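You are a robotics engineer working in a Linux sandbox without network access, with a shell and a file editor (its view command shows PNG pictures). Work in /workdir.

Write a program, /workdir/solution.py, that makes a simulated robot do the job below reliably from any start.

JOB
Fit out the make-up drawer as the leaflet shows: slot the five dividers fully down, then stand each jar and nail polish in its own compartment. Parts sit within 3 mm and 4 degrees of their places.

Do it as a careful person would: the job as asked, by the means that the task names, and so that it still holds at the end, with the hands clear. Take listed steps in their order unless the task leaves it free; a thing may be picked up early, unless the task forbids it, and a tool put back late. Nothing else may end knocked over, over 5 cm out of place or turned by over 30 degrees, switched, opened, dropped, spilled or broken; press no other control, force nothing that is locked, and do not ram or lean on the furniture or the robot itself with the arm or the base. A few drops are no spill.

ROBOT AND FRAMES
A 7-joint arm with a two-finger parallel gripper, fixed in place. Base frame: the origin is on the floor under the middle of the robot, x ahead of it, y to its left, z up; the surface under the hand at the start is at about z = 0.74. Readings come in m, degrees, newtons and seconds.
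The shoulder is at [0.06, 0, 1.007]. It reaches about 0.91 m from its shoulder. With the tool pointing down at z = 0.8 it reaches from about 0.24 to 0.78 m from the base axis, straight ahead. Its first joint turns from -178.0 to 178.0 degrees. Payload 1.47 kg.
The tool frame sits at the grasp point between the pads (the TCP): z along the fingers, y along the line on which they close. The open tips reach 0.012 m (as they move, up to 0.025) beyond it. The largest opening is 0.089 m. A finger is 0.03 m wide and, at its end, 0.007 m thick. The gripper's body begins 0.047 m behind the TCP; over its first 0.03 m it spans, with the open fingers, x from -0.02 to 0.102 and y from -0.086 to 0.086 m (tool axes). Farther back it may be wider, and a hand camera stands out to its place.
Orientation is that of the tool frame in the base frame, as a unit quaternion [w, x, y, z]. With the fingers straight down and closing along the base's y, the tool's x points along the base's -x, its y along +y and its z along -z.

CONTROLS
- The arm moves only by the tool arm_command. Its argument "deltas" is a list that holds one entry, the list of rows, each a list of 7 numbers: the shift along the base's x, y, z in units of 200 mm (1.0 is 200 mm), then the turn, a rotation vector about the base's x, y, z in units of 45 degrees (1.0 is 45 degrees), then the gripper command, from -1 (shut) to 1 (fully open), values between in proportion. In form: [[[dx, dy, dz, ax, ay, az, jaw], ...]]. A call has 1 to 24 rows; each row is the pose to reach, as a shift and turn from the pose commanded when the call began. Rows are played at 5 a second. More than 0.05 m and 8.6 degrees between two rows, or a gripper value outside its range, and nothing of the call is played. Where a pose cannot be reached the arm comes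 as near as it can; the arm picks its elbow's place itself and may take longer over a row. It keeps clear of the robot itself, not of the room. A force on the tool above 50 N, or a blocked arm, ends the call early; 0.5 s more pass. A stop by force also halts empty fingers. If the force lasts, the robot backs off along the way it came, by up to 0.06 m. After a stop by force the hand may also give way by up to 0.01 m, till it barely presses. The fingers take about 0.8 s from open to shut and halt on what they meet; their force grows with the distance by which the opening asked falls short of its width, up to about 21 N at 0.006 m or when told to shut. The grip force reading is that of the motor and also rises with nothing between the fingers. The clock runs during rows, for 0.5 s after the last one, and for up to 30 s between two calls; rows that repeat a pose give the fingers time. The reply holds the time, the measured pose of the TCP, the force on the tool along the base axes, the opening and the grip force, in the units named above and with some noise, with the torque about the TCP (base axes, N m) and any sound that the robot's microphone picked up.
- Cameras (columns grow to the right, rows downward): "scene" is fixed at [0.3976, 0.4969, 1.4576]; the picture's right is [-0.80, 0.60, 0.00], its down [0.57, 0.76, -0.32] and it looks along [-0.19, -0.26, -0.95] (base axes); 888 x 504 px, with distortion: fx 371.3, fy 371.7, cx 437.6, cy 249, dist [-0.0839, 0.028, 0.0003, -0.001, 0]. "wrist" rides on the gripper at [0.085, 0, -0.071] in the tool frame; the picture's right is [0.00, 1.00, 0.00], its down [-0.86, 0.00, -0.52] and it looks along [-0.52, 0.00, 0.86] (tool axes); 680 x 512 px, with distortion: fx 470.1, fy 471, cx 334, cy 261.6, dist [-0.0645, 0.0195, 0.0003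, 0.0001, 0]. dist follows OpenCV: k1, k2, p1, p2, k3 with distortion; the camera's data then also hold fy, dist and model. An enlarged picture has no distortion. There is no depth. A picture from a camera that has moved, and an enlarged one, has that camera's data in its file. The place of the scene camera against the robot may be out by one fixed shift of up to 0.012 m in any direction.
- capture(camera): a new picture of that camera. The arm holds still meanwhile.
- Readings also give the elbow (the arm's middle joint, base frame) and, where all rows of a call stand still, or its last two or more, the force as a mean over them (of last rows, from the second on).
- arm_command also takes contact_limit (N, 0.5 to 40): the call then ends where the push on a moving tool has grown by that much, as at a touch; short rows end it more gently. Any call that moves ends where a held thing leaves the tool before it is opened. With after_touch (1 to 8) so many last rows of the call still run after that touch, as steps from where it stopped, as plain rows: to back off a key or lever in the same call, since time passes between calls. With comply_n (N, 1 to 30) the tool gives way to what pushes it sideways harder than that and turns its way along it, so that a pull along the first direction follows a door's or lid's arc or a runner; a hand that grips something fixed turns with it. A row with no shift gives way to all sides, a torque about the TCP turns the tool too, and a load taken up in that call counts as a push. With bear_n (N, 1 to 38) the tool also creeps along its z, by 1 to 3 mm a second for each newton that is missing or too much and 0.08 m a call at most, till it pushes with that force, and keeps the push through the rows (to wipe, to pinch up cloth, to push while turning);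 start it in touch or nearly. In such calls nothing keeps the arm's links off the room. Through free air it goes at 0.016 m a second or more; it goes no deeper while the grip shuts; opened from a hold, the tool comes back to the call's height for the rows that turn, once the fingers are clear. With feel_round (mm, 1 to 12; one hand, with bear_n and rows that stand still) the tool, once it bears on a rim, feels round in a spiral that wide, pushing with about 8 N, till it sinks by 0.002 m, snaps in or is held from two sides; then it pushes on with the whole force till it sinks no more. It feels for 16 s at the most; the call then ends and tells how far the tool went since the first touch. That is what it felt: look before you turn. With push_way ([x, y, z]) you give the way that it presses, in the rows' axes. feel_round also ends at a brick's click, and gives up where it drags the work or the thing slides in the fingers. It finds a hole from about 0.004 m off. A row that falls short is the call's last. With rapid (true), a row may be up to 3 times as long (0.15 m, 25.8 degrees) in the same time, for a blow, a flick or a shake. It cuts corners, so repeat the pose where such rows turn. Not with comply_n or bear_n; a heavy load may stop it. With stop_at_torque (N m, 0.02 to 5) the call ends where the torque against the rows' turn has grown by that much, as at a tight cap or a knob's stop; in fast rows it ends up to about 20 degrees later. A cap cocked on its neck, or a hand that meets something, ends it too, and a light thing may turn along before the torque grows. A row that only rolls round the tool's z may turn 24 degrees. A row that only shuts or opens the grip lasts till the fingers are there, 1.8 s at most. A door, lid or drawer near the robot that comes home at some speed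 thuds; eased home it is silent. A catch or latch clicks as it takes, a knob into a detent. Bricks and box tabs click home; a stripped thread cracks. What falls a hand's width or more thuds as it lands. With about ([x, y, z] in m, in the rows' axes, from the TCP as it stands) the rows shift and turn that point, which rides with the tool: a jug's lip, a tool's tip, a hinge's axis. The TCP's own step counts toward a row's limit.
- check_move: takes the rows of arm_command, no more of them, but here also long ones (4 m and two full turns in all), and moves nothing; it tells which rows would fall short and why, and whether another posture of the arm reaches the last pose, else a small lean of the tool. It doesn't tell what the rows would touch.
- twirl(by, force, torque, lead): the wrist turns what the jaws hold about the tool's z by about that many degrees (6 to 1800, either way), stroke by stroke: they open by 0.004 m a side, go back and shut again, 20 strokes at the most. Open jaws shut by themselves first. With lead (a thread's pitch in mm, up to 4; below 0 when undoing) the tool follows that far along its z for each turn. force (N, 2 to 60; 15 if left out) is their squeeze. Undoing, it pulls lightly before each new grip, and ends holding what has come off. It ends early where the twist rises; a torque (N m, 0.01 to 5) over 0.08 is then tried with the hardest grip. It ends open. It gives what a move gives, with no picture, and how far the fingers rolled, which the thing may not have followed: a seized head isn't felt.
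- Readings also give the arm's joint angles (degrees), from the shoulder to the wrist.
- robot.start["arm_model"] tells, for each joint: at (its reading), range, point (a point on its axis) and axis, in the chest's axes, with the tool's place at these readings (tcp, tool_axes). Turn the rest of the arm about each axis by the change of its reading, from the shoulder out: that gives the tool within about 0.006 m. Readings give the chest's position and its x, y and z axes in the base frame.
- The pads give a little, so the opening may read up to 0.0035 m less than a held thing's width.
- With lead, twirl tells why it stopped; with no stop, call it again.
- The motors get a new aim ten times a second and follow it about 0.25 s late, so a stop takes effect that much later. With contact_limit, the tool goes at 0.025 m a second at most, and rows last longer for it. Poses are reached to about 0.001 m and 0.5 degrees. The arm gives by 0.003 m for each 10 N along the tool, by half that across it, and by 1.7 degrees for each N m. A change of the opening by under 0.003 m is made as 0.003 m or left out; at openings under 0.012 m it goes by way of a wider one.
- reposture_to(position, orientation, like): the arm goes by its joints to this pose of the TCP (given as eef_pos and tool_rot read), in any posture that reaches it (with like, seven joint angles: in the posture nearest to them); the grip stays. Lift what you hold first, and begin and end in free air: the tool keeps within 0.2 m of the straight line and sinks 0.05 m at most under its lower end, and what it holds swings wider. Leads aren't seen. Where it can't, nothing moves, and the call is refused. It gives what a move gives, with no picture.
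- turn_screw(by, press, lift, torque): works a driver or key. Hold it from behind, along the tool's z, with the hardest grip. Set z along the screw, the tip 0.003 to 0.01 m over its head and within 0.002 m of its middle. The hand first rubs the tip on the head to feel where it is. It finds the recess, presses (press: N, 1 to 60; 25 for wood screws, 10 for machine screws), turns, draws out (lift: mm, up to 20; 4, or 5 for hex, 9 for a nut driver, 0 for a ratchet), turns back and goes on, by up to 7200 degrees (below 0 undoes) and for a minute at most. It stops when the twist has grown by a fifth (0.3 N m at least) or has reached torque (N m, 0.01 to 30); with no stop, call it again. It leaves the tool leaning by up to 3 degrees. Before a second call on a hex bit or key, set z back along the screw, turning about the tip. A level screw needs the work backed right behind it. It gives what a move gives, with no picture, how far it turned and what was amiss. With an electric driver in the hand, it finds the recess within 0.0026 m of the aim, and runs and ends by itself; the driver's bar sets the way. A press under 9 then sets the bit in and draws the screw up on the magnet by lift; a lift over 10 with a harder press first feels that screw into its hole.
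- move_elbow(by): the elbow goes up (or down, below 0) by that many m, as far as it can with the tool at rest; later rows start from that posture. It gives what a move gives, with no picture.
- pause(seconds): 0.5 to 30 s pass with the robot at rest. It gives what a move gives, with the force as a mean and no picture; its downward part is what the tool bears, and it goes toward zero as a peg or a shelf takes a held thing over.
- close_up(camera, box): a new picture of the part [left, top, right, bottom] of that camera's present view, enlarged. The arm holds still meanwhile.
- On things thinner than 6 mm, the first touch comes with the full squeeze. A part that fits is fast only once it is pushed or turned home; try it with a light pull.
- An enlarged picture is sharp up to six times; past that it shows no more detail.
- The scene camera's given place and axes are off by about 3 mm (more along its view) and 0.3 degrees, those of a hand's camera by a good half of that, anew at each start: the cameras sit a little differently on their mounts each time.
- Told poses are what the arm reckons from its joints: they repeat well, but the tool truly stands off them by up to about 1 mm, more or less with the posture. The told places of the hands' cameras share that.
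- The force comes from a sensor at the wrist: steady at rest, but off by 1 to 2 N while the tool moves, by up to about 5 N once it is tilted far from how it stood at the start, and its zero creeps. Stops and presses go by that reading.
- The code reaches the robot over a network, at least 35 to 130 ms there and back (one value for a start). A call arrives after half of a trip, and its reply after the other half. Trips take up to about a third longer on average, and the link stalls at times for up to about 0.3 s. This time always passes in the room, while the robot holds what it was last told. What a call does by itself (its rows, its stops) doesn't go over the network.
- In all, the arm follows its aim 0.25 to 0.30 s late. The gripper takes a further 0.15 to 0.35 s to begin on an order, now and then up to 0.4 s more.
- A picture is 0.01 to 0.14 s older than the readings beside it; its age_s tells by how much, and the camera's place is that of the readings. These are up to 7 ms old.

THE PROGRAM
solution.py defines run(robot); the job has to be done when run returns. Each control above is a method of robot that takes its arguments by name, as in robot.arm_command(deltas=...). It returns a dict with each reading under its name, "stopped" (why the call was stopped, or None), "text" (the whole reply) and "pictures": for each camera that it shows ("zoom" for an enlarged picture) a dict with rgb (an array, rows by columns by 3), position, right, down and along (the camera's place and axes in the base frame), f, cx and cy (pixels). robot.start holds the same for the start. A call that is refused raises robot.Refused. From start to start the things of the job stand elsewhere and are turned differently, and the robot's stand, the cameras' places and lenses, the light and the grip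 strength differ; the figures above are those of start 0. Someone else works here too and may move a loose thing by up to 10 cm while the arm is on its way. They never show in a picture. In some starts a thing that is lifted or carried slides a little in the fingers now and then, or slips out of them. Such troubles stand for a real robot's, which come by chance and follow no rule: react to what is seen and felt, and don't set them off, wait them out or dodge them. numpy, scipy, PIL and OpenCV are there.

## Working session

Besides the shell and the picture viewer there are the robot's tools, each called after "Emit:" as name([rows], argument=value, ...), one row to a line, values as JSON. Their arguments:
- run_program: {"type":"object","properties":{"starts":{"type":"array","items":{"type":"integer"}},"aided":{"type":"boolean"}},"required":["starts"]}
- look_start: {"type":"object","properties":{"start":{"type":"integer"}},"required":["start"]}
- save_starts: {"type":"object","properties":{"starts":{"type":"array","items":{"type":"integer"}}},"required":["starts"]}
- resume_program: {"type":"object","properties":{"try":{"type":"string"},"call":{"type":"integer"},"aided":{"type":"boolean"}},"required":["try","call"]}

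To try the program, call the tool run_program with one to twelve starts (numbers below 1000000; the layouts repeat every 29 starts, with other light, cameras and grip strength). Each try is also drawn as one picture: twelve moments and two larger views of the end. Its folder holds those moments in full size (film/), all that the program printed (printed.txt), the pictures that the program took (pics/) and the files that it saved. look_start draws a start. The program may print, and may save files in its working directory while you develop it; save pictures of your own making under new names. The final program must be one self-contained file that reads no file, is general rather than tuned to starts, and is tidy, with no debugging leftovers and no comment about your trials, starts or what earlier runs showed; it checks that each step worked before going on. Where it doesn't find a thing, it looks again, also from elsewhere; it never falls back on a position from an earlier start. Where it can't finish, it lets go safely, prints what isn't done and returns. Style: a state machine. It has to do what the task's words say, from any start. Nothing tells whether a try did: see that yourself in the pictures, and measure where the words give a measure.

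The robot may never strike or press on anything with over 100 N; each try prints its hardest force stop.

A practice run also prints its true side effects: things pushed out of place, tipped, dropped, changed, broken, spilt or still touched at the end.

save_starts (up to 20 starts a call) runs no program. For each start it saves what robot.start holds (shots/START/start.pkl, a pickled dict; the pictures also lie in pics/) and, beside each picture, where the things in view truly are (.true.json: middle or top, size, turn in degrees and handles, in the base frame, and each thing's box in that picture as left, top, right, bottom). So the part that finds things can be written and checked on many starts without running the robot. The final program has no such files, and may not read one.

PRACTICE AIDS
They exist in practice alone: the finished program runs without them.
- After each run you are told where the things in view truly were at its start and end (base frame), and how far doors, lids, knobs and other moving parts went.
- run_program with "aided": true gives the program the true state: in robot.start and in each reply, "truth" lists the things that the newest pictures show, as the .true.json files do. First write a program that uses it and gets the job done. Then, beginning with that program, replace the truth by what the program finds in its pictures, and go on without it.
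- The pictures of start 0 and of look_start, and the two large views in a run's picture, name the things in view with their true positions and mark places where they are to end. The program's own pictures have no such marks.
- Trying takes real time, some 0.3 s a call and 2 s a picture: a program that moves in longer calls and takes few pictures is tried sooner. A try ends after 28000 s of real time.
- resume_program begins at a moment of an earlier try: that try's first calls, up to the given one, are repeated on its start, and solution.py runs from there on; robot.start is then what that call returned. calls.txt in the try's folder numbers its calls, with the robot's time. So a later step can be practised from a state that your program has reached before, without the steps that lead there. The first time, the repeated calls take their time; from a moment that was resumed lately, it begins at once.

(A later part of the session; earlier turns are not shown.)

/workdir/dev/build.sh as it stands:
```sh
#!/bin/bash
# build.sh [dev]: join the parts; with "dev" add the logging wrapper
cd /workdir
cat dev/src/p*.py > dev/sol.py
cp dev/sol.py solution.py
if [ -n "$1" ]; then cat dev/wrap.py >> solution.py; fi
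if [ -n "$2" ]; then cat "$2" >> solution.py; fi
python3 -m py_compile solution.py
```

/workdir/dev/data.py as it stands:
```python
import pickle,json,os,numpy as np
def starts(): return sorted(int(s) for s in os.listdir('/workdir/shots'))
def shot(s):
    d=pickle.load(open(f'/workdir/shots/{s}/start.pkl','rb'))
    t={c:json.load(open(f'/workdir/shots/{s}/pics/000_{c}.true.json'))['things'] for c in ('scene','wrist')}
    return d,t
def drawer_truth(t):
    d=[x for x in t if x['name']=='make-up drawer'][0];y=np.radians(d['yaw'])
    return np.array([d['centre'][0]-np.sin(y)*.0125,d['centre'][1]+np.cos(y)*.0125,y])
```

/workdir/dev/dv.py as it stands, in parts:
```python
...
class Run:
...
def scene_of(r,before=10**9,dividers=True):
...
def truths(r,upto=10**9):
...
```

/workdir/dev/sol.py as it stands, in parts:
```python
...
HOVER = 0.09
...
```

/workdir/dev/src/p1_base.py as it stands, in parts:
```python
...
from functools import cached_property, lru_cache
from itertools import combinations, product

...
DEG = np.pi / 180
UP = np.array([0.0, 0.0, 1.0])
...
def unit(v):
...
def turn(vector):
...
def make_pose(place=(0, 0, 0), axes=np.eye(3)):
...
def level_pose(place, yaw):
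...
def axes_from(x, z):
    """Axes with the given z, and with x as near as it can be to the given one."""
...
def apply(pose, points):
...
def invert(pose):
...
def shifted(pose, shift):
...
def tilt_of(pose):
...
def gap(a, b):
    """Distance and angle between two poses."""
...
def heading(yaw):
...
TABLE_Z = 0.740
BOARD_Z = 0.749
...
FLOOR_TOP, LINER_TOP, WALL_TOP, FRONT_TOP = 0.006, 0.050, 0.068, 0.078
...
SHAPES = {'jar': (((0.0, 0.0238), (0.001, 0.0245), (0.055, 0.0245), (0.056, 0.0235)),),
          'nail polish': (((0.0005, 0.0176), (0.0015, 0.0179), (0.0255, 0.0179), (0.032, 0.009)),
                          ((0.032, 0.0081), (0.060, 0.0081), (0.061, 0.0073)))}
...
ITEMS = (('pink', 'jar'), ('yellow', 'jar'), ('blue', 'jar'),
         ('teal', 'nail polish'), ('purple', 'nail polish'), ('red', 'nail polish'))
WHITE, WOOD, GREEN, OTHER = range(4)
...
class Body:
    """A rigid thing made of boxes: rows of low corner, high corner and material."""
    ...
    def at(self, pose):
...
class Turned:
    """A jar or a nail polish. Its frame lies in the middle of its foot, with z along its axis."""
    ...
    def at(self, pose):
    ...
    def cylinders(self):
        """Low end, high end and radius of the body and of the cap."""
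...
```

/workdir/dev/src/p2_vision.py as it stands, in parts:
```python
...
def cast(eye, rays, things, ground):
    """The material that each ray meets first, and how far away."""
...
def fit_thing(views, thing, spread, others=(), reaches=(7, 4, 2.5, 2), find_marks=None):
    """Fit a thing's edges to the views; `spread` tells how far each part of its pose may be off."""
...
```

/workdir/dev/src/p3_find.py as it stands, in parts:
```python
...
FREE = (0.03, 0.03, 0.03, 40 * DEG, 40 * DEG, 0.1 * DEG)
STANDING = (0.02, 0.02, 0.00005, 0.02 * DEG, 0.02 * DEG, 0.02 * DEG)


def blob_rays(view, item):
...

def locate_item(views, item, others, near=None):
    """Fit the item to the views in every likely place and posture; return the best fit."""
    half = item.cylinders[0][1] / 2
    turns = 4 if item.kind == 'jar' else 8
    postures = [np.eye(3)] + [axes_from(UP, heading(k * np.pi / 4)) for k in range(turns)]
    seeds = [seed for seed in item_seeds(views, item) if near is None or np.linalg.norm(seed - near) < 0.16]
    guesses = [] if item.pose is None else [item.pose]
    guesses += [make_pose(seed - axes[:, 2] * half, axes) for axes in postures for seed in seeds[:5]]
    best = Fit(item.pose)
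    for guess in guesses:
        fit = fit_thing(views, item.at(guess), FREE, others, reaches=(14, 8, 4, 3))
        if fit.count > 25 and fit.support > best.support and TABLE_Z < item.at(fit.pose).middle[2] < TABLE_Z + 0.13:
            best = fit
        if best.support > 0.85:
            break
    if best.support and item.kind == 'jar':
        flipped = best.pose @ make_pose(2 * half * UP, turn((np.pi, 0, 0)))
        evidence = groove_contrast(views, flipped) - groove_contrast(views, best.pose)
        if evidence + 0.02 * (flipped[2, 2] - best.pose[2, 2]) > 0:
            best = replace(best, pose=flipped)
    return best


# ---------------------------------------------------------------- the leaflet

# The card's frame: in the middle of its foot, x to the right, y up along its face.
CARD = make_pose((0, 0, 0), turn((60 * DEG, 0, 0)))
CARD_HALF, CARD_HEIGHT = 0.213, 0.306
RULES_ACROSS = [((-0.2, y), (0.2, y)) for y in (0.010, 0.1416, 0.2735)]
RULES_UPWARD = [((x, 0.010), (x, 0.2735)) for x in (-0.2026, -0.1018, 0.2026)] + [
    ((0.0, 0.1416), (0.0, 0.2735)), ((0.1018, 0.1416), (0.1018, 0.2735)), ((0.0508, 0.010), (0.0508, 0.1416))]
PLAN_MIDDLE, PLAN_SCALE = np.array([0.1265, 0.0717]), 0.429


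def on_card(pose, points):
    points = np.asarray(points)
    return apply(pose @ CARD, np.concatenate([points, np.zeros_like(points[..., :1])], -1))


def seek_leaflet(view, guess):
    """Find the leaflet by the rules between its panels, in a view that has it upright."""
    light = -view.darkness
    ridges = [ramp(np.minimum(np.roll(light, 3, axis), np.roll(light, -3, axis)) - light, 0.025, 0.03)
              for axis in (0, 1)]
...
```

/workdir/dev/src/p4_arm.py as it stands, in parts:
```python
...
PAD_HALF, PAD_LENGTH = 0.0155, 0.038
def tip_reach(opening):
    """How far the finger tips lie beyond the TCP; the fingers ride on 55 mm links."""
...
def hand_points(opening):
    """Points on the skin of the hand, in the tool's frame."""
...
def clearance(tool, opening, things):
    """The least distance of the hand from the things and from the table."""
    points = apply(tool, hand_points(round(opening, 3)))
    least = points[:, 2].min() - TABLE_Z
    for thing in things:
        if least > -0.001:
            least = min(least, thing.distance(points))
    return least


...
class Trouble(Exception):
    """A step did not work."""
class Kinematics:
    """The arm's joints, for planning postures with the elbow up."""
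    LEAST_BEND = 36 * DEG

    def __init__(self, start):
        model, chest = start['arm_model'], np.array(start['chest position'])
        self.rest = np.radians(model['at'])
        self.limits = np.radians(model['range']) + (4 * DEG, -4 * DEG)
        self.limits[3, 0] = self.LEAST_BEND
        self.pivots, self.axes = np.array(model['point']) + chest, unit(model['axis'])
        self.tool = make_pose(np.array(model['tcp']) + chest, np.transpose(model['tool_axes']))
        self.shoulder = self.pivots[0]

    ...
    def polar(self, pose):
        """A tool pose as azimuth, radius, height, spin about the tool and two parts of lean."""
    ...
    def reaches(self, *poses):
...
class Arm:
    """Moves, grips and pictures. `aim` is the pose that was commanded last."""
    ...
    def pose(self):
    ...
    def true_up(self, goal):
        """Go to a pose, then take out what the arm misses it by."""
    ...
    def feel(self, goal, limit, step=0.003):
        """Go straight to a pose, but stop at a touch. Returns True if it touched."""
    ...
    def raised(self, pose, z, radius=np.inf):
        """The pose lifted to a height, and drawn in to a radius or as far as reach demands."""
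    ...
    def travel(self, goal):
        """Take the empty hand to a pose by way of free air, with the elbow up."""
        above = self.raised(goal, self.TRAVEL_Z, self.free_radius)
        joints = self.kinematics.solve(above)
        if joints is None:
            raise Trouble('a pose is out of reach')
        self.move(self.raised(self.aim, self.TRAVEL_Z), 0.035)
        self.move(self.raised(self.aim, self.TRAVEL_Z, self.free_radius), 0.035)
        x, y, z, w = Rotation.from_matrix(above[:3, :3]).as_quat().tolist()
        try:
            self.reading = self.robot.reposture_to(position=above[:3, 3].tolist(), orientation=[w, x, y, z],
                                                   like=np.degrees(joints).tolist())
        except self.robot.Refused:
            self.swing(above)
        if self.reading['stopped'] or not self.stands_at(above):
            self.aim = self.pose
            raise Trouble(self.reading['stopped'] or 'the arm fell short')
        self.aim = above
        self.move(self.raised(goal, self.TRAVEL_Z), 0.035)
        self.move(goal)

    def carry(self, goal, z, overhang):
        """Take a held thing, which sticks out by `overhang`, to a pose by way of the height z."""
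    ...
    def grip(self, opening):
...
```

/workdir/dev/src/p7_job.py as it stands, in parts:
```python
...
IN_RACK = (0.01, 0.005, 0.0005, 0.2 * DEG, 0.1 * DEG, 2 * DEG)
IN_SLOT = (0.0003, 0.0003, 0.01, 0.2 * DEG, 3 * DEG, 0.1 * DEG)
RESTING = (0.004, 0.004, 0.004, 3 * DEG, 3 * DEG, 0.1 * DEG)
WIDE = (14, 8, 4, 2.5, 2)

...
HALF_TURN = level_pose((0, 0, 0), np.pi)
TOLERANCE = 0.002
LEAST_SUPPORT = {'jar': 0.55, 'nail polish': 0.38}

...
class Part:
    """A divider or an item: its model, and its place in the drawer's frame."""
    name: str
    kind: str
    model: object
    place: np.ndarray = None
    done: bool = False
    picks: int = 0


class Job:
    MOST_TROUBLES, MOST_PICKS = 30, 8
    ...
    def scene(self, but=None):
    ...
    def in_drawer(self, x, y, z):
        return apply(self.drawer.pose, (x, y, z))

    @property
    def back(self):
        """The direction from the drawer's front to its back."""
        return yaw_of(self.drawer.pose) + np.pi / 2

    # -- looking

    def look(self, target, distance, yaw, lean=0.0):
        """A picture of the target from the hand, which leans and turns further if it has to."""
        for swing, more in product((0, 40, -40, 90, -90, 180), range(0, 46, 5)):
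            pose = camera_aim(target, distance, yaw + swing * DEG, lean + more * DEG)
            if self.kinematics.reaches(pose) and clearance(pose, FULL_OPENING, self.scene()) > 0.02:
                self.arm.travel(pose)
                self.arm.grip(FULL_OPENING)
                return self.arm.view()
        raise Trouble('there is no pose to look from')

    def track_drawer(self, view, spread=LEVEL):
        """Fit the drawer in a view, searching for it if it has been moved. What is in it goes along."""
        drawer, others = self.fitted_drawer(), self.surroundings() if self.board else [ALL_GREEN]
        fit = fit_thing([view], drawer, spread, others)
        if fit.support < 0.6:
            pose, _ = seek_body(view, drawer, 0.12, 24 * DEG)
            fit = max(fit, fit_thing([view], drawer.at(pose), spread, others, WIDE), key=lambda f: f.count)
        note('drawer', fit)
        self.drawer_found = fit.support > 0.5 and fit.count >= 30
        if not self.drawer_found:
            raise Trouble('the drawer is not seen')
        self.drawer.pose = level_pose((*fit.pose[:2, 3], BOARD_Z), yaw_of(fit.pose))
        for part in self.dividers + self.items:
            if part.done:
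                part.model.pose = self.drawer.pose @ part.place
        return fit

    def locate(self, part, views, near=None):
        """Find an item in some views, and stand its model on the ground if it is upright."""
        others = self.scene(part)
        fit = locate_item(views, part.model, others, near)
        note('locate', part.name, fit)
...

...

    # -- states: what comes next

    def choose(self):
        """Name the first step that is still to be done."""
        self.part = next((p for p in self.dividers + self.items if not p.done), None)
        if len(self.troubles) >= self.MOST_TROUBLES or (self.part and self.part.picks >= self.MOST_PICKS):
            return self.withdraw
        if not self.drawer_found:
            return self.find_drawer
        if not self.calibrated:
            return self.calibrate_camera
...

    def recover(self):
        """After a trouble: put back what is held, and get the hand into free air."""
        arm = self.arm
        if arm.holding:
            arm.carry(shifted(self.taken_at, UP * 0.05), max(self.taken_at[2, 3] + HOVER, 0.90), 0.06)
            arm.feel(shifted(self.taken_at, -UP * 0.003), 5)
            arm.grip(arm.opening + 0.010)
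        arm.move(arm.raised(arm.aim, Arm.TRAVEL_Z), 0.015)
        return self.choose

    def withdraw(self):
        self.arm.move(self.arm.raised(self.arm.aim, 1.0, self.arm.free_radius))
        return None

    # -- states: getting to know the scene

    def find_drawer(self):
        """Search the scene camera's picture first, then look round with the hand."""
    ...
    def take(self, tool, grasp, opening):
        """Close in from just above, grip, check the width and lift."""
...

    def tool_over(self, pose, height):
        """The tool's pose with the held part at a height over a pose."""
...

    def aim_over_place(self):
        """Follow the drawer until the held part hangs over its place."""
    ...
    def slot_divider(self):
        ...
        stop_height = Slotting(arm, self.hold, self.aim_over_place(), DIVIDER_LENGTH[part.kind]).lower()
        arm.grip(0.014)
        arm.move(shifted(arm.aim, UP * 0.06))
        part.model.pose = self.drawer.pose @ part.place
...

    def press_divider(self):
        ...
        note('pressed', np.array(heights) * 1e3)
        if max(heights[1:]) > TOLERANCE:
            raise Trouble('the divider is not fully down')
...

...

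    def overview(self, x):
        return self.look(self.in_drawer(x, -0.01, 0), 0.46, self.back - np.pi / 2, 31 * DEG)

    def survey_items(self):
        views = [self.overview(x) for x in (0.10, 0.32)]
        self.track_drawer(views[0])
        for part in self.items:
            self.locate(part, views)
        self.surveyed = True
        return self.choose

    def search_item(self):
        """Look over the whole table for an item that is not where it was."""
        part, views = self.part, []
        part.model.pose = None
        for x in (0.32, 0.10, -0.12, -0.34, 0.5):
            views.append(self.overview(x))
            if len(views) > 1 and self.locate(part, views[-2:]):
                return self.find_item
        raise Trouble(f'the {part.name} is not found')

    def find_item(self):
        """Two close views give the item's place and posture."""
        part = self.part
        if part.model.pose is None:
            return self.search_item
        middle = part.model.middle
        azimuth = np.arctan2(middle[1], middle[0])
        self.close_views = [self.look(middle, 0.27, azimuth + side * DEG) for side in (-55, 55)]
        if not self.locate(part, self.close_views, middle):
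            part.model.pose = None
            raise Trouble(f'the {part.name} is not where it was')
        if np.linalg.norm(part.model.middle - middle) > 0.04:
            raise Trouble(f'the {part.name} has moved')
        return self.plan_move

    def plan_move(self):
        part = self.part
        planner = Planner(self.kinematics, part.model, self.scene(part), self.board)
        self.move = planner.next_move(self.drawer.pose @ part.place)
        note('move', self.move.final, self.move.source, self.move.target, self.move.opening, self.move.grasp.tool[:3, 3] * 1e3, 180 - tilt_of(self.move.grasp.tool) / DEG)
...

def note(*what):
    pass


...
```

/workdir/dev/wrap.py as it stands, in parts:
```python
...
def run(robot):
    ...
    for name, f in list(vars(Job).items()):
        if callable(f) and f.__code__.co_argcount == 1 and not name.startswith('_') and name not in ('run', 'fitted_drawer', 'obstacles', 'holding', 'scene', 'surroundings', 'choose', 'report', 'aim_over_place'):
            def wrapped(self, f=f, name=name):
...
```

```bash
cd /workdir; cp -r dev/src dev/src_old3; cat > dev/src/p5_plan.py <<'EOF'


# ---------------------------------------------------------------- planning how to take and set down

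@dataclass
class Grasp:
    """The tool's pose in a part's frame, and the part's width between the pads."""
    tool: np.ndarray
    width: float


@dataclass
class Move:
    """An item's way to `target`. It is round, so one hold is two grasps: one there and one here."""
    taking: Grasp
    opening: float
    setting: Grasp
    target: np.ndarray
    final: bool
    slight: bool


RELEASE = 0.005
PITCHES = (0, 12, -12, 24, -24, -36, -45, 36, 45, -54, 54, -66, 66, -78, 78, -90, 90, -105, 105, 120, 135, 144)


def pad_grasp(anchor, width, pitch, inset, offset=0.0):
    """The pads meet the anchor point `inset` behind their tips and `offset` beside their middle."""
    axes = axes_from((np.cos(pitch), 0, np.sin(pitch)), (np.sin(pitch), 0, -np.cos(pitch)))
    return Grasp(make_pose(anchor - axes @ (offset, 0, tip_reach(width) - inset), axes), width)


def item_grasps(item, final):
    """Ways to hold an item, the most upright first. In the drawer it is held by its lid or cap."""
    low, high, radius = item.cylinders[-1]
    pitches = np.array(PITCHES) * DEG
    if item.kind != 'jar':
        for pitch in pitches:
            inset = 0.008 if abs(pitch) < 30 * DEG else 0.005
            height = low + 0.005 + inset * abs(np.cos(pitch)) + PAD_HALF * abs(np.sin(pitch))
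            yield pad_grasp(UP * height, 2 * radius, pitch, inset)
    elif final:
        for pitch, depth, offset in product(pitches[:3], (0.008, 0.005), (0, 0.0075, -0.0075, 0.011, -0.011)):
            yield pad_grasp(UP * (high - depth), 2 * radius, pitch, 0.005, offset)
    if not final:
        _, high, radius = item.cylinders[0]
        for inset, pitch in product((0.008, 0.003), pitches):
            yield pad_grasp(UP * high * (0.45 + 0.25 * np.cos(pitch)), 2 * radius, pitch, inset)


def backed(tool, distance):
    return shifted(tool, -tool[:3, 2] * distance)


def stand_off(tool):
    """The pose from which the tool closes in along its fingers."""
    return backed(tool, -0.05 / tool[2, 2])


def spins(pose, grasp):
    """The grasp turned about the axis of an item at a pose, in all ways that keep the hand above it."""
    for angle in np.arange(0, 360, 15 if abs(pose[2, 2]) > 0.5 else 7.5) * DEG:
        spun = replace(grasp, tool=level_pose((0, 0, 0), angle) @ grasp.tool)
        axes = (pose @ spun.tool)[:3, :3]
        if axes[2, 2] < -np.cos(56 * DEG) and abs(axes[2, 1]) < 0.45:
            yield spun


class Planner:
    """Finds a grasp that suits both the place where an item is and a place where it can go.

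    After failures it prefers other choices."""

    def __init__(self, kinematics, item, things, board, failures):
        self.kinematics, self.item, self.things, self.board = kinematics, item, things, board
        self.whims, self.boldness = np.random.default_rng(failures), min(failures, 3)
        self.clutter = Body(np.array([(0.38, -1, -0.01, 1, 1, 0.04, OTHER),
                                      (-1, -1, -0.01, -0.37, 1, 0.055, OTHER)]), board.pose)

    def room(self, tool, opening):
        """Clearance; all but the fingers also stays over whatever may lie beyond the board's ends."""
        skin = hand_points(round(opening, 3))
        above = self.clutter.distance(apply(tool, skin[skin[:, 2] < -0.04]))
        return min(clearance(tool, opening, self.things), above)

    def strain(self, tool):
        """A small penalty for a turned wrist, a roll and leaning inward, in units of clearance."""
        values = self.kinematics.polar(tool)
        whim = 0.0005 * self.boldness * self.whims.random()
        return 0.0003 * abs(values[3]) + 0.002 * values[5] + 0.015 * abs(tool[2, 1]) + whim

    def best(self, options, need):
        """Of options (room, dislike, tool, grasp), the best grasp with enough room and in reach."""
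        for room, _, tool, grasp in sorted(options, key=lambda o: self.strain(o[2]) - o[0] + o[1]):
            if room >= need and self.kinematics.reaches(tool, stand_off(tool), shifted(tool, UP * 0.07)):
                return grasp
        return None

    def taking(self, grasp, need):
        """The grasp's best turn at the item, and the widest opening that there is room for."""
        for play in (0.022, 0.012, RELEASE):
            opening, options = grasp.width + play, []
            for spun in spins(self.item.pose, grasp):
                tool = self.item.pose @ spun.tool
                room = min(0.012, self.room(tool, grasp.width))
                for distance in (0, 0.015, 0.03, 0.05):
                    if room >= need:
                        room = min(room, self.room(backed(tool, distance), opening))
                options.append((room, 0.0, tool, spun))
            spun = self.best(options, need + (play - RELEASE) / 8)
            if spun:
                return spun, opening
        return None

    def setting(self, grasp, target, need, taken, stiffness):
        """The grasp's best turn at a target; `stiffness` weighs against turning the hand on the way."""
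        options = []
        for spun in spins(target, grasp):
            tool = target @ spun.tool
            room = min(0.008, *(self.room(shifted(tool, UP * d), grasp.width + RELEASE) for d in (0, 0.012)))
            options.append((room, stiffness * gap(tool, self.item.pose @ taken.tool)[1], tool, spun))
        return self.best(options, need)

    def plan(self, targets, final, need):
        slight = final and gap(self.item.pose, targets[0])[0] < 0.012
        for grasp in item_grasps(self.item, final):
            if any(next(spins(target, grasp), None) for target in targets):
                taken = self.taking(grasp, need)
                for target in targets if taken else ():
                    setting = self.setting(grasp, target, need if final else 0.004, taken[0], 0.02 if slight else 0.0003)
                    if setting:
                        return Move(*taken, setting, target, final, slight)
        return None

    def free_spots(self):
        """Clear places on the board, the roomiest and nearest first."""
        rated = []
        for x, y in product(np.arange(-0.30, 0.301, 0.025), np.arange(-0.125, 0.126, 0.025)):
            spot = apply(self.board.pose, (x, y, 0))
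            rim = (spot + UP * 0.035)[None]
            room = min(thing.distance(rim) for thing in self.things if thing is not self.board)
            if room > 0.055 and self.board.distance(rim) > 0.034 and 0.45 < np.hypot(*spot[:2]) < 0.64:
                whim = 0.02 * self.boldness * self.whims.random()
                rated.append((0.1 * np.linalg.norm(spot - self.item.middle) - min(room, 0.09) + whim, spot))
        spots = []
        for _, spot in sorted(rated, key=lambda r: r[0]):
            if all(np.linalg.norm(spot - other) > 0.06 for other in spots):
                spots.append(spot)
        return spots[:3]

    def next_move(self, place):
        """Straight to its place; else upright onto a free spot; else laid there, top toward the robot."""
        spots = self.free_spots()
        _, length, radius = self.item.cylinders[0]
        lying = []
        for swing, spot in product((0, 70 * DEG, -70 * DEG), spots):
            axis = -heading(np.arctan2(spot[1], spot[0]) + swing)
            lying.append(make_pose(spot + UP * radius - axis * length / 2, axes_from(UP, axis)))
        upright = tilt_of(self.item.pose) < 2 * DEG
        tries = [([place], True, need) for need in (0.0015, 0.0) if upright]
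        for need in (0.0015, 0.0, -0.002):
            tries += [([make_pose(spot) for spot in spots], False, need), (lying, False, need)]
        for targets, final, need in tries:
            move = self.plan(targets, final, need)
            if move:
                return move
        raise Trouble('there is no way to take it')
EOF
python3 - <<'EOF'
p='dev/src/p4_arm.py'; s=open(p).read()
s=s.replace("if least > -0.001:","if least > -0.003:")
s=s.replace("LEAST_BEND = 36 * DEG","BEND = (36 * DEG, 168 * DEG)").replace("self.limits[3, 0] = self.LEAST_BEND","self.limits[3] = self.BEND")
s=s.replace('''        self.move(self.raised(goal, self.TRAVEL_Z), 0.035)
        self.move(goal)
''','''        self.move(self.raised(goal, self.TRAVEL_Z), 0.02)
        self.move(goal)
''').replace('"""Take the empty hand to a pose by way of free air, with the elbow up."""','"""Take the hand to a pose by way of free air, with the elbow up."""')
open(p,'w').write(s)

p='dev/src/p3_find.py'; s=open(p).read()
s=s.replace('''STANDING = (0.02, 0.02, 0.00005, 0.02 * DEG, 0.02 * DEG, 0.02 * DEG)
''','''STANDING = (0.02, 0.02, 0.00005, 0.02 * DEG, 0.02 * DEG, 0.02 * DEG)
LYING = (0.00005, 0.005, 0.005, 8 * DEG, 0.02 * DEG, 0.02 * DEG)
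''')
s=s.replace('''def locate_item(views, item, others, near=None):
    """Fit the item to the views in every likely place and posture; return the best fit."""''','''def locate_item(views, item, others, wanted):
    """Fit the item to the views in every likely posture, at places that are wanted; return the best fit."""''')
s=s.replace("if near is None or np.linalg.norm(seed - near) < 0.16]","if wanted(seed)]")
s=s.replace('''            best = replace(best, pose=flipped)
    return best
''','''            best = replace(best, pose=flipped)
    return best


def grounded(item, grounds):
    """The item's pose, stood or laid exactly on the ground if it nearly is; else its x points upward."""
    middle, axis, tilt = item.middle, item.pose[:3, 2], tilt_of(item.pose)
    _, length, radius = item.cylinders[0]
    height = cast(middle, -UP[None], grounds, OTHER)[1][0]
    if tilt < 8 * DEG and abs(height - length / 2) < 0.006:
        return make_pose(middle - UP * height)
    if abs(tilt - np.pi / 2) < 9 * DEG and abs(height - radius) < 0.005:
        middle, axis = middle + UP * (radius - height), unit(axis * (1, 1, 0))
    return make_pose(middle - axis * length / 2, axes_from(UP, axis))


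def refit_item(views, item, others):
    """Fit an item that may have slid a little, but has kept its posture."""
    if tilt_of(item.pose) > 2 * DEG:
        return fit_thing(views, item, LYING, others)
    outline = fit_thing(views, item, STANDING, others, (14, 8, 4, 2.5))
    rim = fit_thing(views, item.at(outline.pose), STANDING, others, (5, 3, 2.5), rim_marks)
    return replace(rim, support=(outline.support + rim.support) / 2) if outline.support > 0.15 else outline
''')
open(p,'w').write(s)

p='dev/src/p7_job.py'; s=open(p).read()
a=s.index('    def overview(self, x):'); b=s.index('def note(')
s=s[:a]+'''    def overview(self, x):
        return self.look(self.in_drawer(x, -0.01, 0), 0.46, self.back - np.pi / 2 + self.variation, 31 * DEG)

    def survey_items(self):
        views = [self.overview(x) for x in (0.10, 0.32)]
        self.track_drawer(views[0])
        for part in self.items:
            self.locate(part, views, lambda seed: True)
        self.surveyed = True
        return self.choose

    def search_item(self):
        """Look over the whole table for an item, though not again where it was just missed."""
        part, views = self.part, []
        missed_at, part.missed_at = part.missed_at, None
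        for x in (0.32, 0.10, -0.12, -0.34, 0.5):
            views.append(self.overview(x))
            if x == 0.10:
                self.track_drawer(views[-1])
            if len(views) > 1 and self.locate(
                    part, views[-2:], lambda seed: missed_at is None or np.linalg.norm(seed - missed_at) > 0.025):
                return self.find_item
        raise Trouble(f'the {part.name} is not found')

    def find_item(self):
        """Close views from two sides, and from above if need be, give the item's place and posture."""
        part = self.part
        if part.model.pose is None:
            return self.search_item
        middle, support = part.model.middle, 0.0
        azimuth = np.arctan2(middle[1], middle[0]) + self.variation
        self.close_views = []
        for side, lean in ((-55, 0), (55, 0), (0, 31)):
            self.close_views.append(self.look(middle, 0.27, azimuth + side * DEG, lean * DEG))
            if side >= 0 and support < 0.75:
                support = self.locate(part, self.close_views, lambda seed: np.linalg.norm(seed - middle) < 0.16)
            if support >= 0.75:
                break
        if not support:
            part.model.pose, part.missed_at = None, middle
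            raise Trouble(f'the {part.name} is not where it was')
        if np.linalg.norm(part.model.middle - middle) > 0.04:
            raise Trouble(f'the {part.name} has moved')
        in_place = gap(part.model.pose, self.drawer.pose @ part.place)[0] < 0.012
        return self.check_item if in_place and tilt_of(part.model.pose) < 2 * DEG else self.plan_move

    def plan_move(self):
        part = self.part
        planner = Planner(self.kinematics, part.model, self.scene(part), self.board, part.failures)
        self.move = planner.next_move(self.drawer.pose @ part.place)
        note('move', self.move.final, part.model.pose @ self.move.taking.tool, self.move.target @ self.move.setting.tool, self.move.opening, self.move.taking.tool[:3, 3] * 1e3, 180 - tilt_of(self.move.taking.tool) / DEG, self.move.slight)
        return self.pick_item

    def pick_item(self):
        """Take it. Before a slight move it has just been measured; else a last look comes first."""
        part, arm, move = self.part, self.arm, self.move
        arm.grip(move.opening)
        arm.travel(stand_off(part.model.pose @ move.taking.tool))
        if not move.slight:
            view, others = arm.view(), self.scene(part)
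            fit = refit_item([view], part.model, others)
            note('hover', fit)
            if fit.support < 0.3 or np.linalg.norm(part.model.at(fit.pose).middle - part.model.middle) > 0.005:
                raise Trouble(f'the {part.name} has moved')
            part.model.pose = refit_item([view, *self.close_views], part.model, others).pose
            note('refined', part.model.pose)
        tool = part.model.pose @ move.taking.tool
        arm.true_up(backed(tool, 0.03))
        self.take(tool, move.setting, move.opening)
        return self.set_item if move.slight else self.carry_item

    def carry_item(self):
        arm, move = self.arm, self.move
        hover = self.tool_over(move.target, HOVER)
        if max(tilt_of(pose @ UPSIDE_DOWN) for pose in (arm.aim, hover)) > 28 * DEG:
            arm.travel(hover)
        else:
            arm.carry(hover, max(hover[2, 3], 0.90), 0.03)
        if move.final:
            move.target = self.aim_over_place()
        arm.true_up(self.tool_over(move.target, HOVER - 0.015))
        return self.set_item

    def set_item(self):
        """Lower the item until it touches, and let go."""
        part, arm, move = self.part, self.arm, self.move
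        if not arm.feel(self.tool_over(move.target, 0.008), 4, 0.005):
            arm.true_up(arm.aim)
            arm.feel(self.tool_over(move.target, -0.006), 3.5, 0.0015)
        height = (arm.pose @ self.hold - move.target)[2, 3]
        note('set', arm.pose @ self.hold, (arm.pose @ self.hold - move.target)[:3, 3] * 1e3, arm.reading)
        if height > 0.02:
            raise Trouble(f'something is in the way of the {part.name}')
        self.release(move.setting.width + RELEASE)
        part.model.pose = move.target
        arm.move(shifted(arm.aim, UP * 0.025), 0.008)
        return self.check_item if move.final else self.choose

    def check_item(self):
        """Measure it from above; if it stands off its place, it is moved by that much."""
        part = self.part
        part.done = self.misplacement(part) < min(TOLERANCE, 0.0015 + 0.0002 * part.picks)
        return self.choose if part.done or part.picks >= self.MOST_PICKS else self.plan_move

    def inspect(self):
        """A last look at each thing in the drawer."""
        for part in self.items:
            self.part, part.done = part, False
            part.done = self.misplacement(part) < TOLERANCE
        self.inspected = all(part.done for part in self.items)
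        return self.choose


'''+s[b:]
a=s.index('    def locate(self, part'); b=s.index('    # -- states: what comes next')
s=s[:a]+'''    def locate(self, part, views, wanted):
        """Find an item in some views and put its model there. Returns how well it fits, or zero."""
        others = self.scene(part)
        fit = locate_item(views, part.model, others, wanted)
        note('locate', part.name, fit)
        if fit.support < LEAST_SUPPORT[part.kind]:
            return 0.0
        part.model.pose = grounded(part.model.at(fit.pose), [self.drawer, self.board])
        part.model.pose = refit_item(views, part.model, others).pose
        return fit.support

    def misplacement(self, part):
        """Look straight down on an item in the drawer. Returns how far it stands from its place."""
        view = self.look((self.drawer.pose @ part.place)[:3, 3], 0.27, self.back + self.variation, 31 * DEG)
        self.track_drawer(view)
        place = self.drawer.pose @ part.place
        fit = refit_item([view], part.model.at(place), self.scene(part))
        note('placed', part.name, fit, apply(invert(self.drawer.pose), fit.pose[:3, 3]) - part.place[:3, 3])
        if fit.support < 0.6:
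            raise Trouble(f'the {part.name} does not stand in its compartment')
        part.model.pose = fit.pose
        return gap(fit.pose, place)[0]

'''+s[b:]
a=s.index('    def choose(self):'); b=s.index('        if not self.drawer_found:\n            return self.find_drawer')
s=s[:a]+'''    def choose(self):
        """Name the first step that is still to be done. An item that fails twice waits for the others."""
        waiting = ([d for d in self.dividers if not d.done][:1]
                   or sorted((i for i in self.items if not i.done), key=lambda i: i.failures // 2))
        self.part = next((p for p in waiting if p.picks < self.MOST_PICKS), None)
        if len(self.troubles) >= self.MOST_TROUBLES or (waiting and not self.part):
            return self.withdraw
'''+s[b:]
a=s.index('    def recover(self):'); b=s.index('    def withdraw(self):')
s=s[:a]+'''    def recover(self):
        """After a trouble: put back what is held, and get the hand into free air."""
        arm, part = self.arm, self.part
        if part:
            part.failures += 1
        if self.hold is not None and arm.holding:
            arm.carry(shifted(self.taken_at, UP * 0.05), max(self.taken_at[2, 3] + HOVER, 0.90), 0.06)
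            arm.feel(shifted(self.taken_at, -UP * 0.003), 5)
            part.model.pose = arm.pose @ self.hold
            self.release(arm.opening + 0.010)
        elif self.hold is not None:
            fallen = arm.pose @ self.hold
            part.model.pose, self.hold = shifted(fallen, UP * (BOARD_Z - fallen[2, 3])), None
        arm.move(arm.raised(arm.aim, Arm.TRAVEL_Z), 0.015)
        return self.choose

'''+s[b:]
s=s.replace('''    def tool_over(self, pose, height):''','''    def release(self, opening):
        self.hold = None
        self.arm.grip(opening)

    def tool_over(self, pose, height):''')
s=s.replace("        arm.grip(0.014)\n","        self.release(0.014)\n")
s=s.replace('''    # -- looking
''','''    # -- looking

    @property
    def variation(self):
        """A turn that gives other views after a failure."""
        return (0, 35, -35)[self.part.failures % 3] * DEG
''')
s=s.replace("    picks: int = 0\n","    picks: int = 0\n    failures: int = 0\n    missed_at: np.ndarray = None\n")
s=s.replace("IN_SLOT = (0.0003, 0.0003, 0.01, 0.2 * DEG, 3 * DEG, 0.1 * DEG)\nRESTING = (0.004, 0.004, 0.004, 3 * DEG, 3 * DEG, 0.1 * DEG)\n","")
s=s.replace("TOLERANCE = 0.002\nLEAST_SUPPORT = {'jar': 0.55, 'nail polish': 0.38}","UPSIDE_DOWN = make_pose(axes=turn((np.pi, 0, 0)))\nTOLERANCE = 0.0025\nLEAST_SUPPORT = {'jar': 0.55, 'nail polish': 0.42}")
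s=s.replace("if max(heights[1:]) > TOLERANCE:","if max(heights[1:]) > 0.002:")
open(p,'w').write(s)
EOF
dev/build.sh; cat > dev/t6.py <<'EOF'
from dv import *
from data import shot
import time
def item_of(c,k,t,sign=1):
    half=SHAPES[k][-1][-1][0]/2; cen=np.array(t['centre'])
    if t['tilt']<2: return Turned(c,k,make_pose((*cen[:2],BOARD_Z if cen[2]>.774 else TABLE_Z)))
    ax=heading((t['yaw']+90)*DEG)*sign
    if t['tilt']<60: return None
    return Turned(c,k,make_pose(cen-ax*half,axes_from(UP,ax)))
def chain(K,it,things,B,place):
    s=''
    for k in range(5):
        t0=time.time()
        try: m=Planner(K,it,things,B,0).next_move(place)
        except Trouble: return s+' FAIL'
        tool=it.pose@m.taking.tool; t2=m.target@m.setting.tool
        s+=' [w%.0f o%.0f p%.0f room %.0f ->%s r%.2f lean%.0f spin%.0f %.1fs]'%(m.taking.width*1e3,(m.opening-m.taking.width)*1e3,180-tilt_of(m.taking.tool)/DEG,clearance(tool,m.opening,things)*1e3,'F' if m.final else 'S' if tilt_of(m.target)<.1 else 'L',np.hypot(*m.target[:2,3]),180-tilt_of(t2)/DEG,K.polar(t2)[3]/DEG,time.time()-t0)
        if m.final: return s
        it=it.at(m.target)
    return s+' LOOP'
if __name__=='__main__':
  for d in sorted(glob.glob('runs/015_*')):
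    r=Run(d); dr,B,L=scene_of(r); K=Kinematics(r.start); m=re.search(r'\[(\d+)\] == survey_items',r.log); T=truths(r,int(m.group(1))+12)
    if d.endswith('150'): T=truths(r)
    its={c:item_of(c,k,T[c+' '+k]) for c,k in ITEMS}
    for c,k in ITEMS:
        if T[c+' '+k]['tilt']>60:
            for sign in(1,-1):
                it=item_of(c,k,T[c+' '+k],sign); others=[i for cc,i in its.items() if cc!=c and i]
                print(d[-3:],c,'out' if it.pose[:2,2]@it.pose[:2,3]>0 else 'in ',chain(K,it,[dr,B,*L,*others],B,dr.pose@make_pose((.0325,0,FLOOR_TOP))),flush=True)
EOF
python3 dev/t6.py
```

```text
116 purple out  [w16 o22 p90 room 7 ->L r0.64 lean0 spin-4 0.7s] [w16 o12 p78 room 3 ->L r0.64 lean14 spin-5 0.7s] [w16 o12 p78 room 3 ->L r0.64 lean14 spin-5 0.7s] [w16 o12 p78 room 3 ->L r0.64 lean14 spin-5 0.7s] [w16 o12 p78 room 3 ->L r0.64 lean14 spin-5 0.7s] LOOP
116 purple in   [w16 o12 p36 room 3 ->S r0.62 lean36 spin-149 0.2s] [w16 o22 p0 room 36 ->F r0.55 lean0 spin-26 0.4s]
119 purple out  [w16 o5 p105 room 2 ->L r0.65 lean15 spin-3 0.6s] [w36 o5 p45 room 2 ->S r0.64 lean45 spin-156 0.6s] [w16 o22 p0 room 38 ->F r0.53 lean0 spin-13 0.4s]
119 purple in   [w16 o22 p66 room 7 ->L r0.65 lean24 spin-3 0.9s] [w36 o5 p45 room 2 ->S r0.64 lean45 spin-156 0.6s] [w16 o22 p0 room 38 ->F r0.53 lean0 spin-13 0.4s]
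125 pink out  [w49 o12 p66 room 3 ->L r0.64 lean24 spin-3 0.6s] [w49 o22 p45 room 5 ->S r0.62 lean45 spin115 0.2s] [w49 o22 p0 room 24 ->F r0.58 lean0 spin-32 0.3s]
125 pink in   [w49 o22 p45 room 5 ->S r0.62 lean45 spin115 0.2s] [w49 o22 p0 room 24 ->F r0.58 lean0 spin-32 0.3s]
128 yellow in   [w49 o22 p36 room 9 ->S r0.47 lean36 spin-159 0.2s] [w49 o22 p0 room 44 ->F r0.53 lean0 spin-19 0.3s]
128 yellow out  [w49 o12 p66 room 3 ->L r0.50 lean24 spin-1 0.6s] [w49 o22 p54 room 7 ->S r0.47 lean54 spin-143 0.4s] [w49 o22 p0 room 44 ->F r0.53 lean0 spin-19 0.3s]
128 blue in   [w49 o22 p36 room 9 ->S r0.47 lean36 spin-159 0.2s] [w49 o22 p0 room 44 ->F r0.53 lean0 spin-19 0.3s]
128 blue out  [w49 o22 p54 room 7 ->S r0.47 lean54 spin-143 0.2s] [w49 o22 p0 room 44 ->F r0.53 lean0 spin-19 0.3s]
134 purple in   [w16 o12 p54 room 3 ->S r0.63 lean54 spin159 0.3s] [w16 o22 p0 room 35 ->F r0.57 lean0 spin-10 0.4s]
134 purple out  [w36 o5 p105 room 2 ->L r0.65 lean15 spin-5 1.1s] [w36 o5 p45 room 2 ->S r0.63 lean45 spin144 0.7s] [w16 o22 p0 room 35 ->F r0.57 lean0 spin-10 0.4s]
139 red out  [w16 o22 p90 room 4 ->L r0.56 lean7 spin175 0.5s] [w16 o5 p66 room 3 ->L r0.65 lean24 spin-6 0.7s] [w16 o12 p36 room 3 ->S r0.63 lean36 spin-163 0.2s] [w16 o22 p0 room 32 ->F r0.56 lean0 spin-30 0.4s]
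139 red in   [w36 o5 p45 room 4 ->S r0.55 lean45 spin119 0.5s] [w16 o22 p0 room 38 ->F r0.56 lean0 spin-30 0.3s]
144 yellow out  [w49 o5 p45 room 8 ->S r0.54 lean45 spin-155 0.2s] [w49 o22 p0 room 48 ->F r0.54 lean0 spin-22 0.3s]
144 yellow in   [w49 o22 p36 room 9 ->S r0.54 lean36 spin-155 0.2s] [w49 o22 p0 room 48 ->F r0.54 lean0 spin-22 0.3s]
150 red out  [w16 o5 p90 room 3 ->L r0.66 lean0 spin-3 1.2s] [w16 o12 p36 room 3 ->S r0.64 lean36 spin-154 0.2s] [w16 o22 p0 room 38 ->F r0.54 lean0 spin19 0.3s]
150 red in   [w16 o5 p90 room 3 ->L r0.66 lean0 spin-3 1.1s] [w16 o12 p36 room 3 ->S r0.64 lean36 spin-154 0.2s] [w16 o22 p0 room 38 ->F r0.54 lean0 spin19 0.3s]
```

```bash
cd /workdir; python3 - <<'EOF'
p='dev/src/p5_plan.py'; s=open(p).read()
s=s.replace('''            opening, options = grasp.width + play, []
''','''            opening, spare, options = grasp.width + play, (play - RELEASE) / 8, []
''')
s=s.replace("room = min(0.012, self.room(tool, grasp.width))","room = min(0.01, self.room(tool, grasp.width))")
s=s.replace("room = min(room, self.room(backed(tool, distance), opening))","room = min(room, self.room(backed(tool, distance), opening) - spare)")
s=s.replace("spun = self.best(options, need + (play - RELEASE) / 8)","spun = self.best(options, need)")
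s=s.replace('''                whim = 0.02 * self.boldness * self.whims.random()
                rated.append((0.1 * np.linalg.norm(spot - self.item.middle) - min(room, 0.09) + whim, spot))''','''                effort = 0.1 * np.linalg.norm(spot - self.item.middle) + 0.3 * abs(np.hypot(*spot[:2]) - 0.52)
                rated.append((effort - min(room, 0.09) + 0.02 * self.boldness * self.whims.random(), spot))''')
s=s.replace("and 0.45 < np.hypot(*spot[:2]) < 0.64:","and 0.44 < np.hypot(*spot[:2]) < 0.66:").replace("return spots[:3]","return spots[:4]")
a=s.index('    def next_move(self, place):')
s=s[:a]+'''    def lying_places(self, spots, standing):
        """Poses for the item on its side, top toward the robot, from which it can be stood up."""
        _, length, radius = self.item.cylinders[0]
        for swing, spot in product((45 * DEG, -45 * DEG, 0, 90 * DEG, -90 * DEG), spots):
            axis = -heading(np.arctan2(spot[1], spot[0]) + swing)
            pose = make_pose(spot + UP * radius - axis * length / 2, axes_from(UP, axis))
            if Planner(self.kinematics, self.item.at(pose), self.things, self.board, 0).plan(standing, False, 0.002):
                yield pose

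    def next_move(self, place):
        """Straight to its place; else upright onto a free spot; else laid there."""
        upright = tilt_of(self.item.pose) < 2 * DEG
        move = upright and (self.plan([place], True, 0.0015) or self.plan([place], True, 0.0))
        spots = [] if move else self.free_spots()
        standing = [make_pose(spot) for spot in spots]
        for need in (0.0015, 0.0, -0.002):
            move = (move or self.plan(standing, False, need)
                    or self.plan(list(islice(self.lying_places(spots, standing), 3)), False, need))
        if not move:
            raise Trouble('there is no way to take it')
        return move
'''
open(p,'w').write(s)
p='dev/src/p1_base.py'; s=open(p).read()
s=s.replace("import combinations, product","import combinations, islice, product")
open(p,'w').write(s)
EOF
dev/build.sh; python3 dev/t6.py
```

```text
116 purple out  [w16 o22 p90 room 7 ->L r0.59 lean0 spin42 6.0s] [w36 o12 p54 room 3 ->S r0.60 lean54 spin4 1.0s] [w16 o22 p0 room 32 ->F r0.55 lean0 spin-26 0.3s]
116 purple in   [w16 o12 p36 room 3 ->S r0.62 lean36 spin-149 0.1s] [w16 o22 p0 room 36 ->F r0.55 lean0 spin-26 0.3s]
119 purple out  [w16 o5 p105 room 2 ->L r0.52 lean15 spin41 3.0s] [w36 o22 p54 room 7 ->S r0.51 lean54 spin-5 1.5s] [w16 o22 p0 room 31 ->F r0.53 lean0 spin-13 0.3s]
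119 purple in   [w16 o22 p66 room 7 ->L r0.52 lean24 spin42 3.6s] [w36 o22 p54 room 7 ->S r0.51 lean54 spin-5 1.6s] [w16 o22 p0 room 31 ->F r0.53 lean0 spin-13 0.3s]
125 pink out  [w49 o22 p66 room 4 ->L r0.59 lean24 spin42 1.0s] [w49 o22 p54 room 4 ->S r0.46 lean54 spin-141 0.3s] [w49 o22 p0 room 29 ->F r0.58 lean0 spin-32 0.2s]
125 pink in   [w49 o22 p45 room 5 ->S r0.57 lean45 spin56 0.2s] [w49 o22 p0 room 23 ->F r0.58 lean0 spin-32 0.2s]
128 yellow in   [w49 o22 p36 room 9 ->S r0.47 lean36 spin-159 0.1s] [w49 o22 p0 room 44 ->F r0.53 lean0 spin-19 0.2s]
128 yellow out  [w49 o22 p66 room 4 ->L r0.49 lean24 spin45 1.5s] [w49 o22 p36 room 10 ->S r0.47 lean36 spin155 0.1s] [w49 o22 p0 room 44 ->F r0.53 lean0 spin-19 0.2s]
128 blue in   [w49 o22 p36 room 9 ->S r0.47 lean36 spin-159 0.2s] [w49 o22 p0 room 44 ->F r0.53 lean0 spin-19 0.3s]
128 blue out  [w49 o22 p54 room 7 ->S r0.47 lean54 spin-143 0.2s] [w49 o22 p0 room 44 ->F r0.53 lean0 spin-19 0.2s]
134 purple in   [w16 o12 p54 room 3 ->S r0.54 lean54 spin-165 0.3s] [w16 o22 p0 room 31 ->F r0.57 lean0 spin-10 0.3s]
134 purple out  [w36 o12 p105 room 3 ->L r0.55 lean15 spin38 4.4s] [w16 o5 p54 room 3 ->S r0.54 lean54 spin164 0.3s] [w16 o22 p0 room 31 ->F r0.57 lean0 spin-10 0.3s]
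139 red out  [w16 o22 p90 room 4 ->L r0.64 lean0 spin-138 5.4s] [w36 o5 p45 room 2 ->S r0.63 lean45 spin166 0.8s] [w16 o22 p0 room 32 ->F r0.56 lean0 spin-30 0.3s]
139 red in   [w36 o5 p45 room 4 ->S r0.63 lean45 spin-163 0.6s] [w16 o22 p0 room 32 ->F r0.56 lean0 spin-30 0.3s]
144 yellow out  [w49 o5 p45 room 8 ->S r0.51 lean45 spin114 0.2s] [w49 o22 p0 room 48 ->F r0.54 lean0 spin-22 0.3s]
144 yellow in   [w49 o22 p36 room 9 ->S r0.51 lean36 spin160 0.2s] [w49 o22 p0 room 48 ->F r0.54 lean0 spin-22 0.3s]
150 red out  [w16 o5 p90 room 3 ->L r0.53 lean0 spin45 2.8s] [w16 o12 p36 room 3 ->S r0.52 lean36 spin164 0.1s] [w16 o22 p0 room 38 ->F r0.54 lean0 spin19 0.3s]
150 red in   [w16 o5 p90 room 3 ->L r0.53 lean0 spin45 2.5s] [w16 o12 p36 room 3 ->S r0.52 lean36 spin164 0.1s] [w16 o22 p0 room 38 ->F r0.54 lean0 spin19 0.2s]
```

```bash
cd /workdir; sed -i "s/'choose', 'report', 'aim_over_place')/'choose', 'report', 'aim_over_place', 'variation')/" dev/wrap.py; dev/build.sh dev
```

```text
(no output)
```

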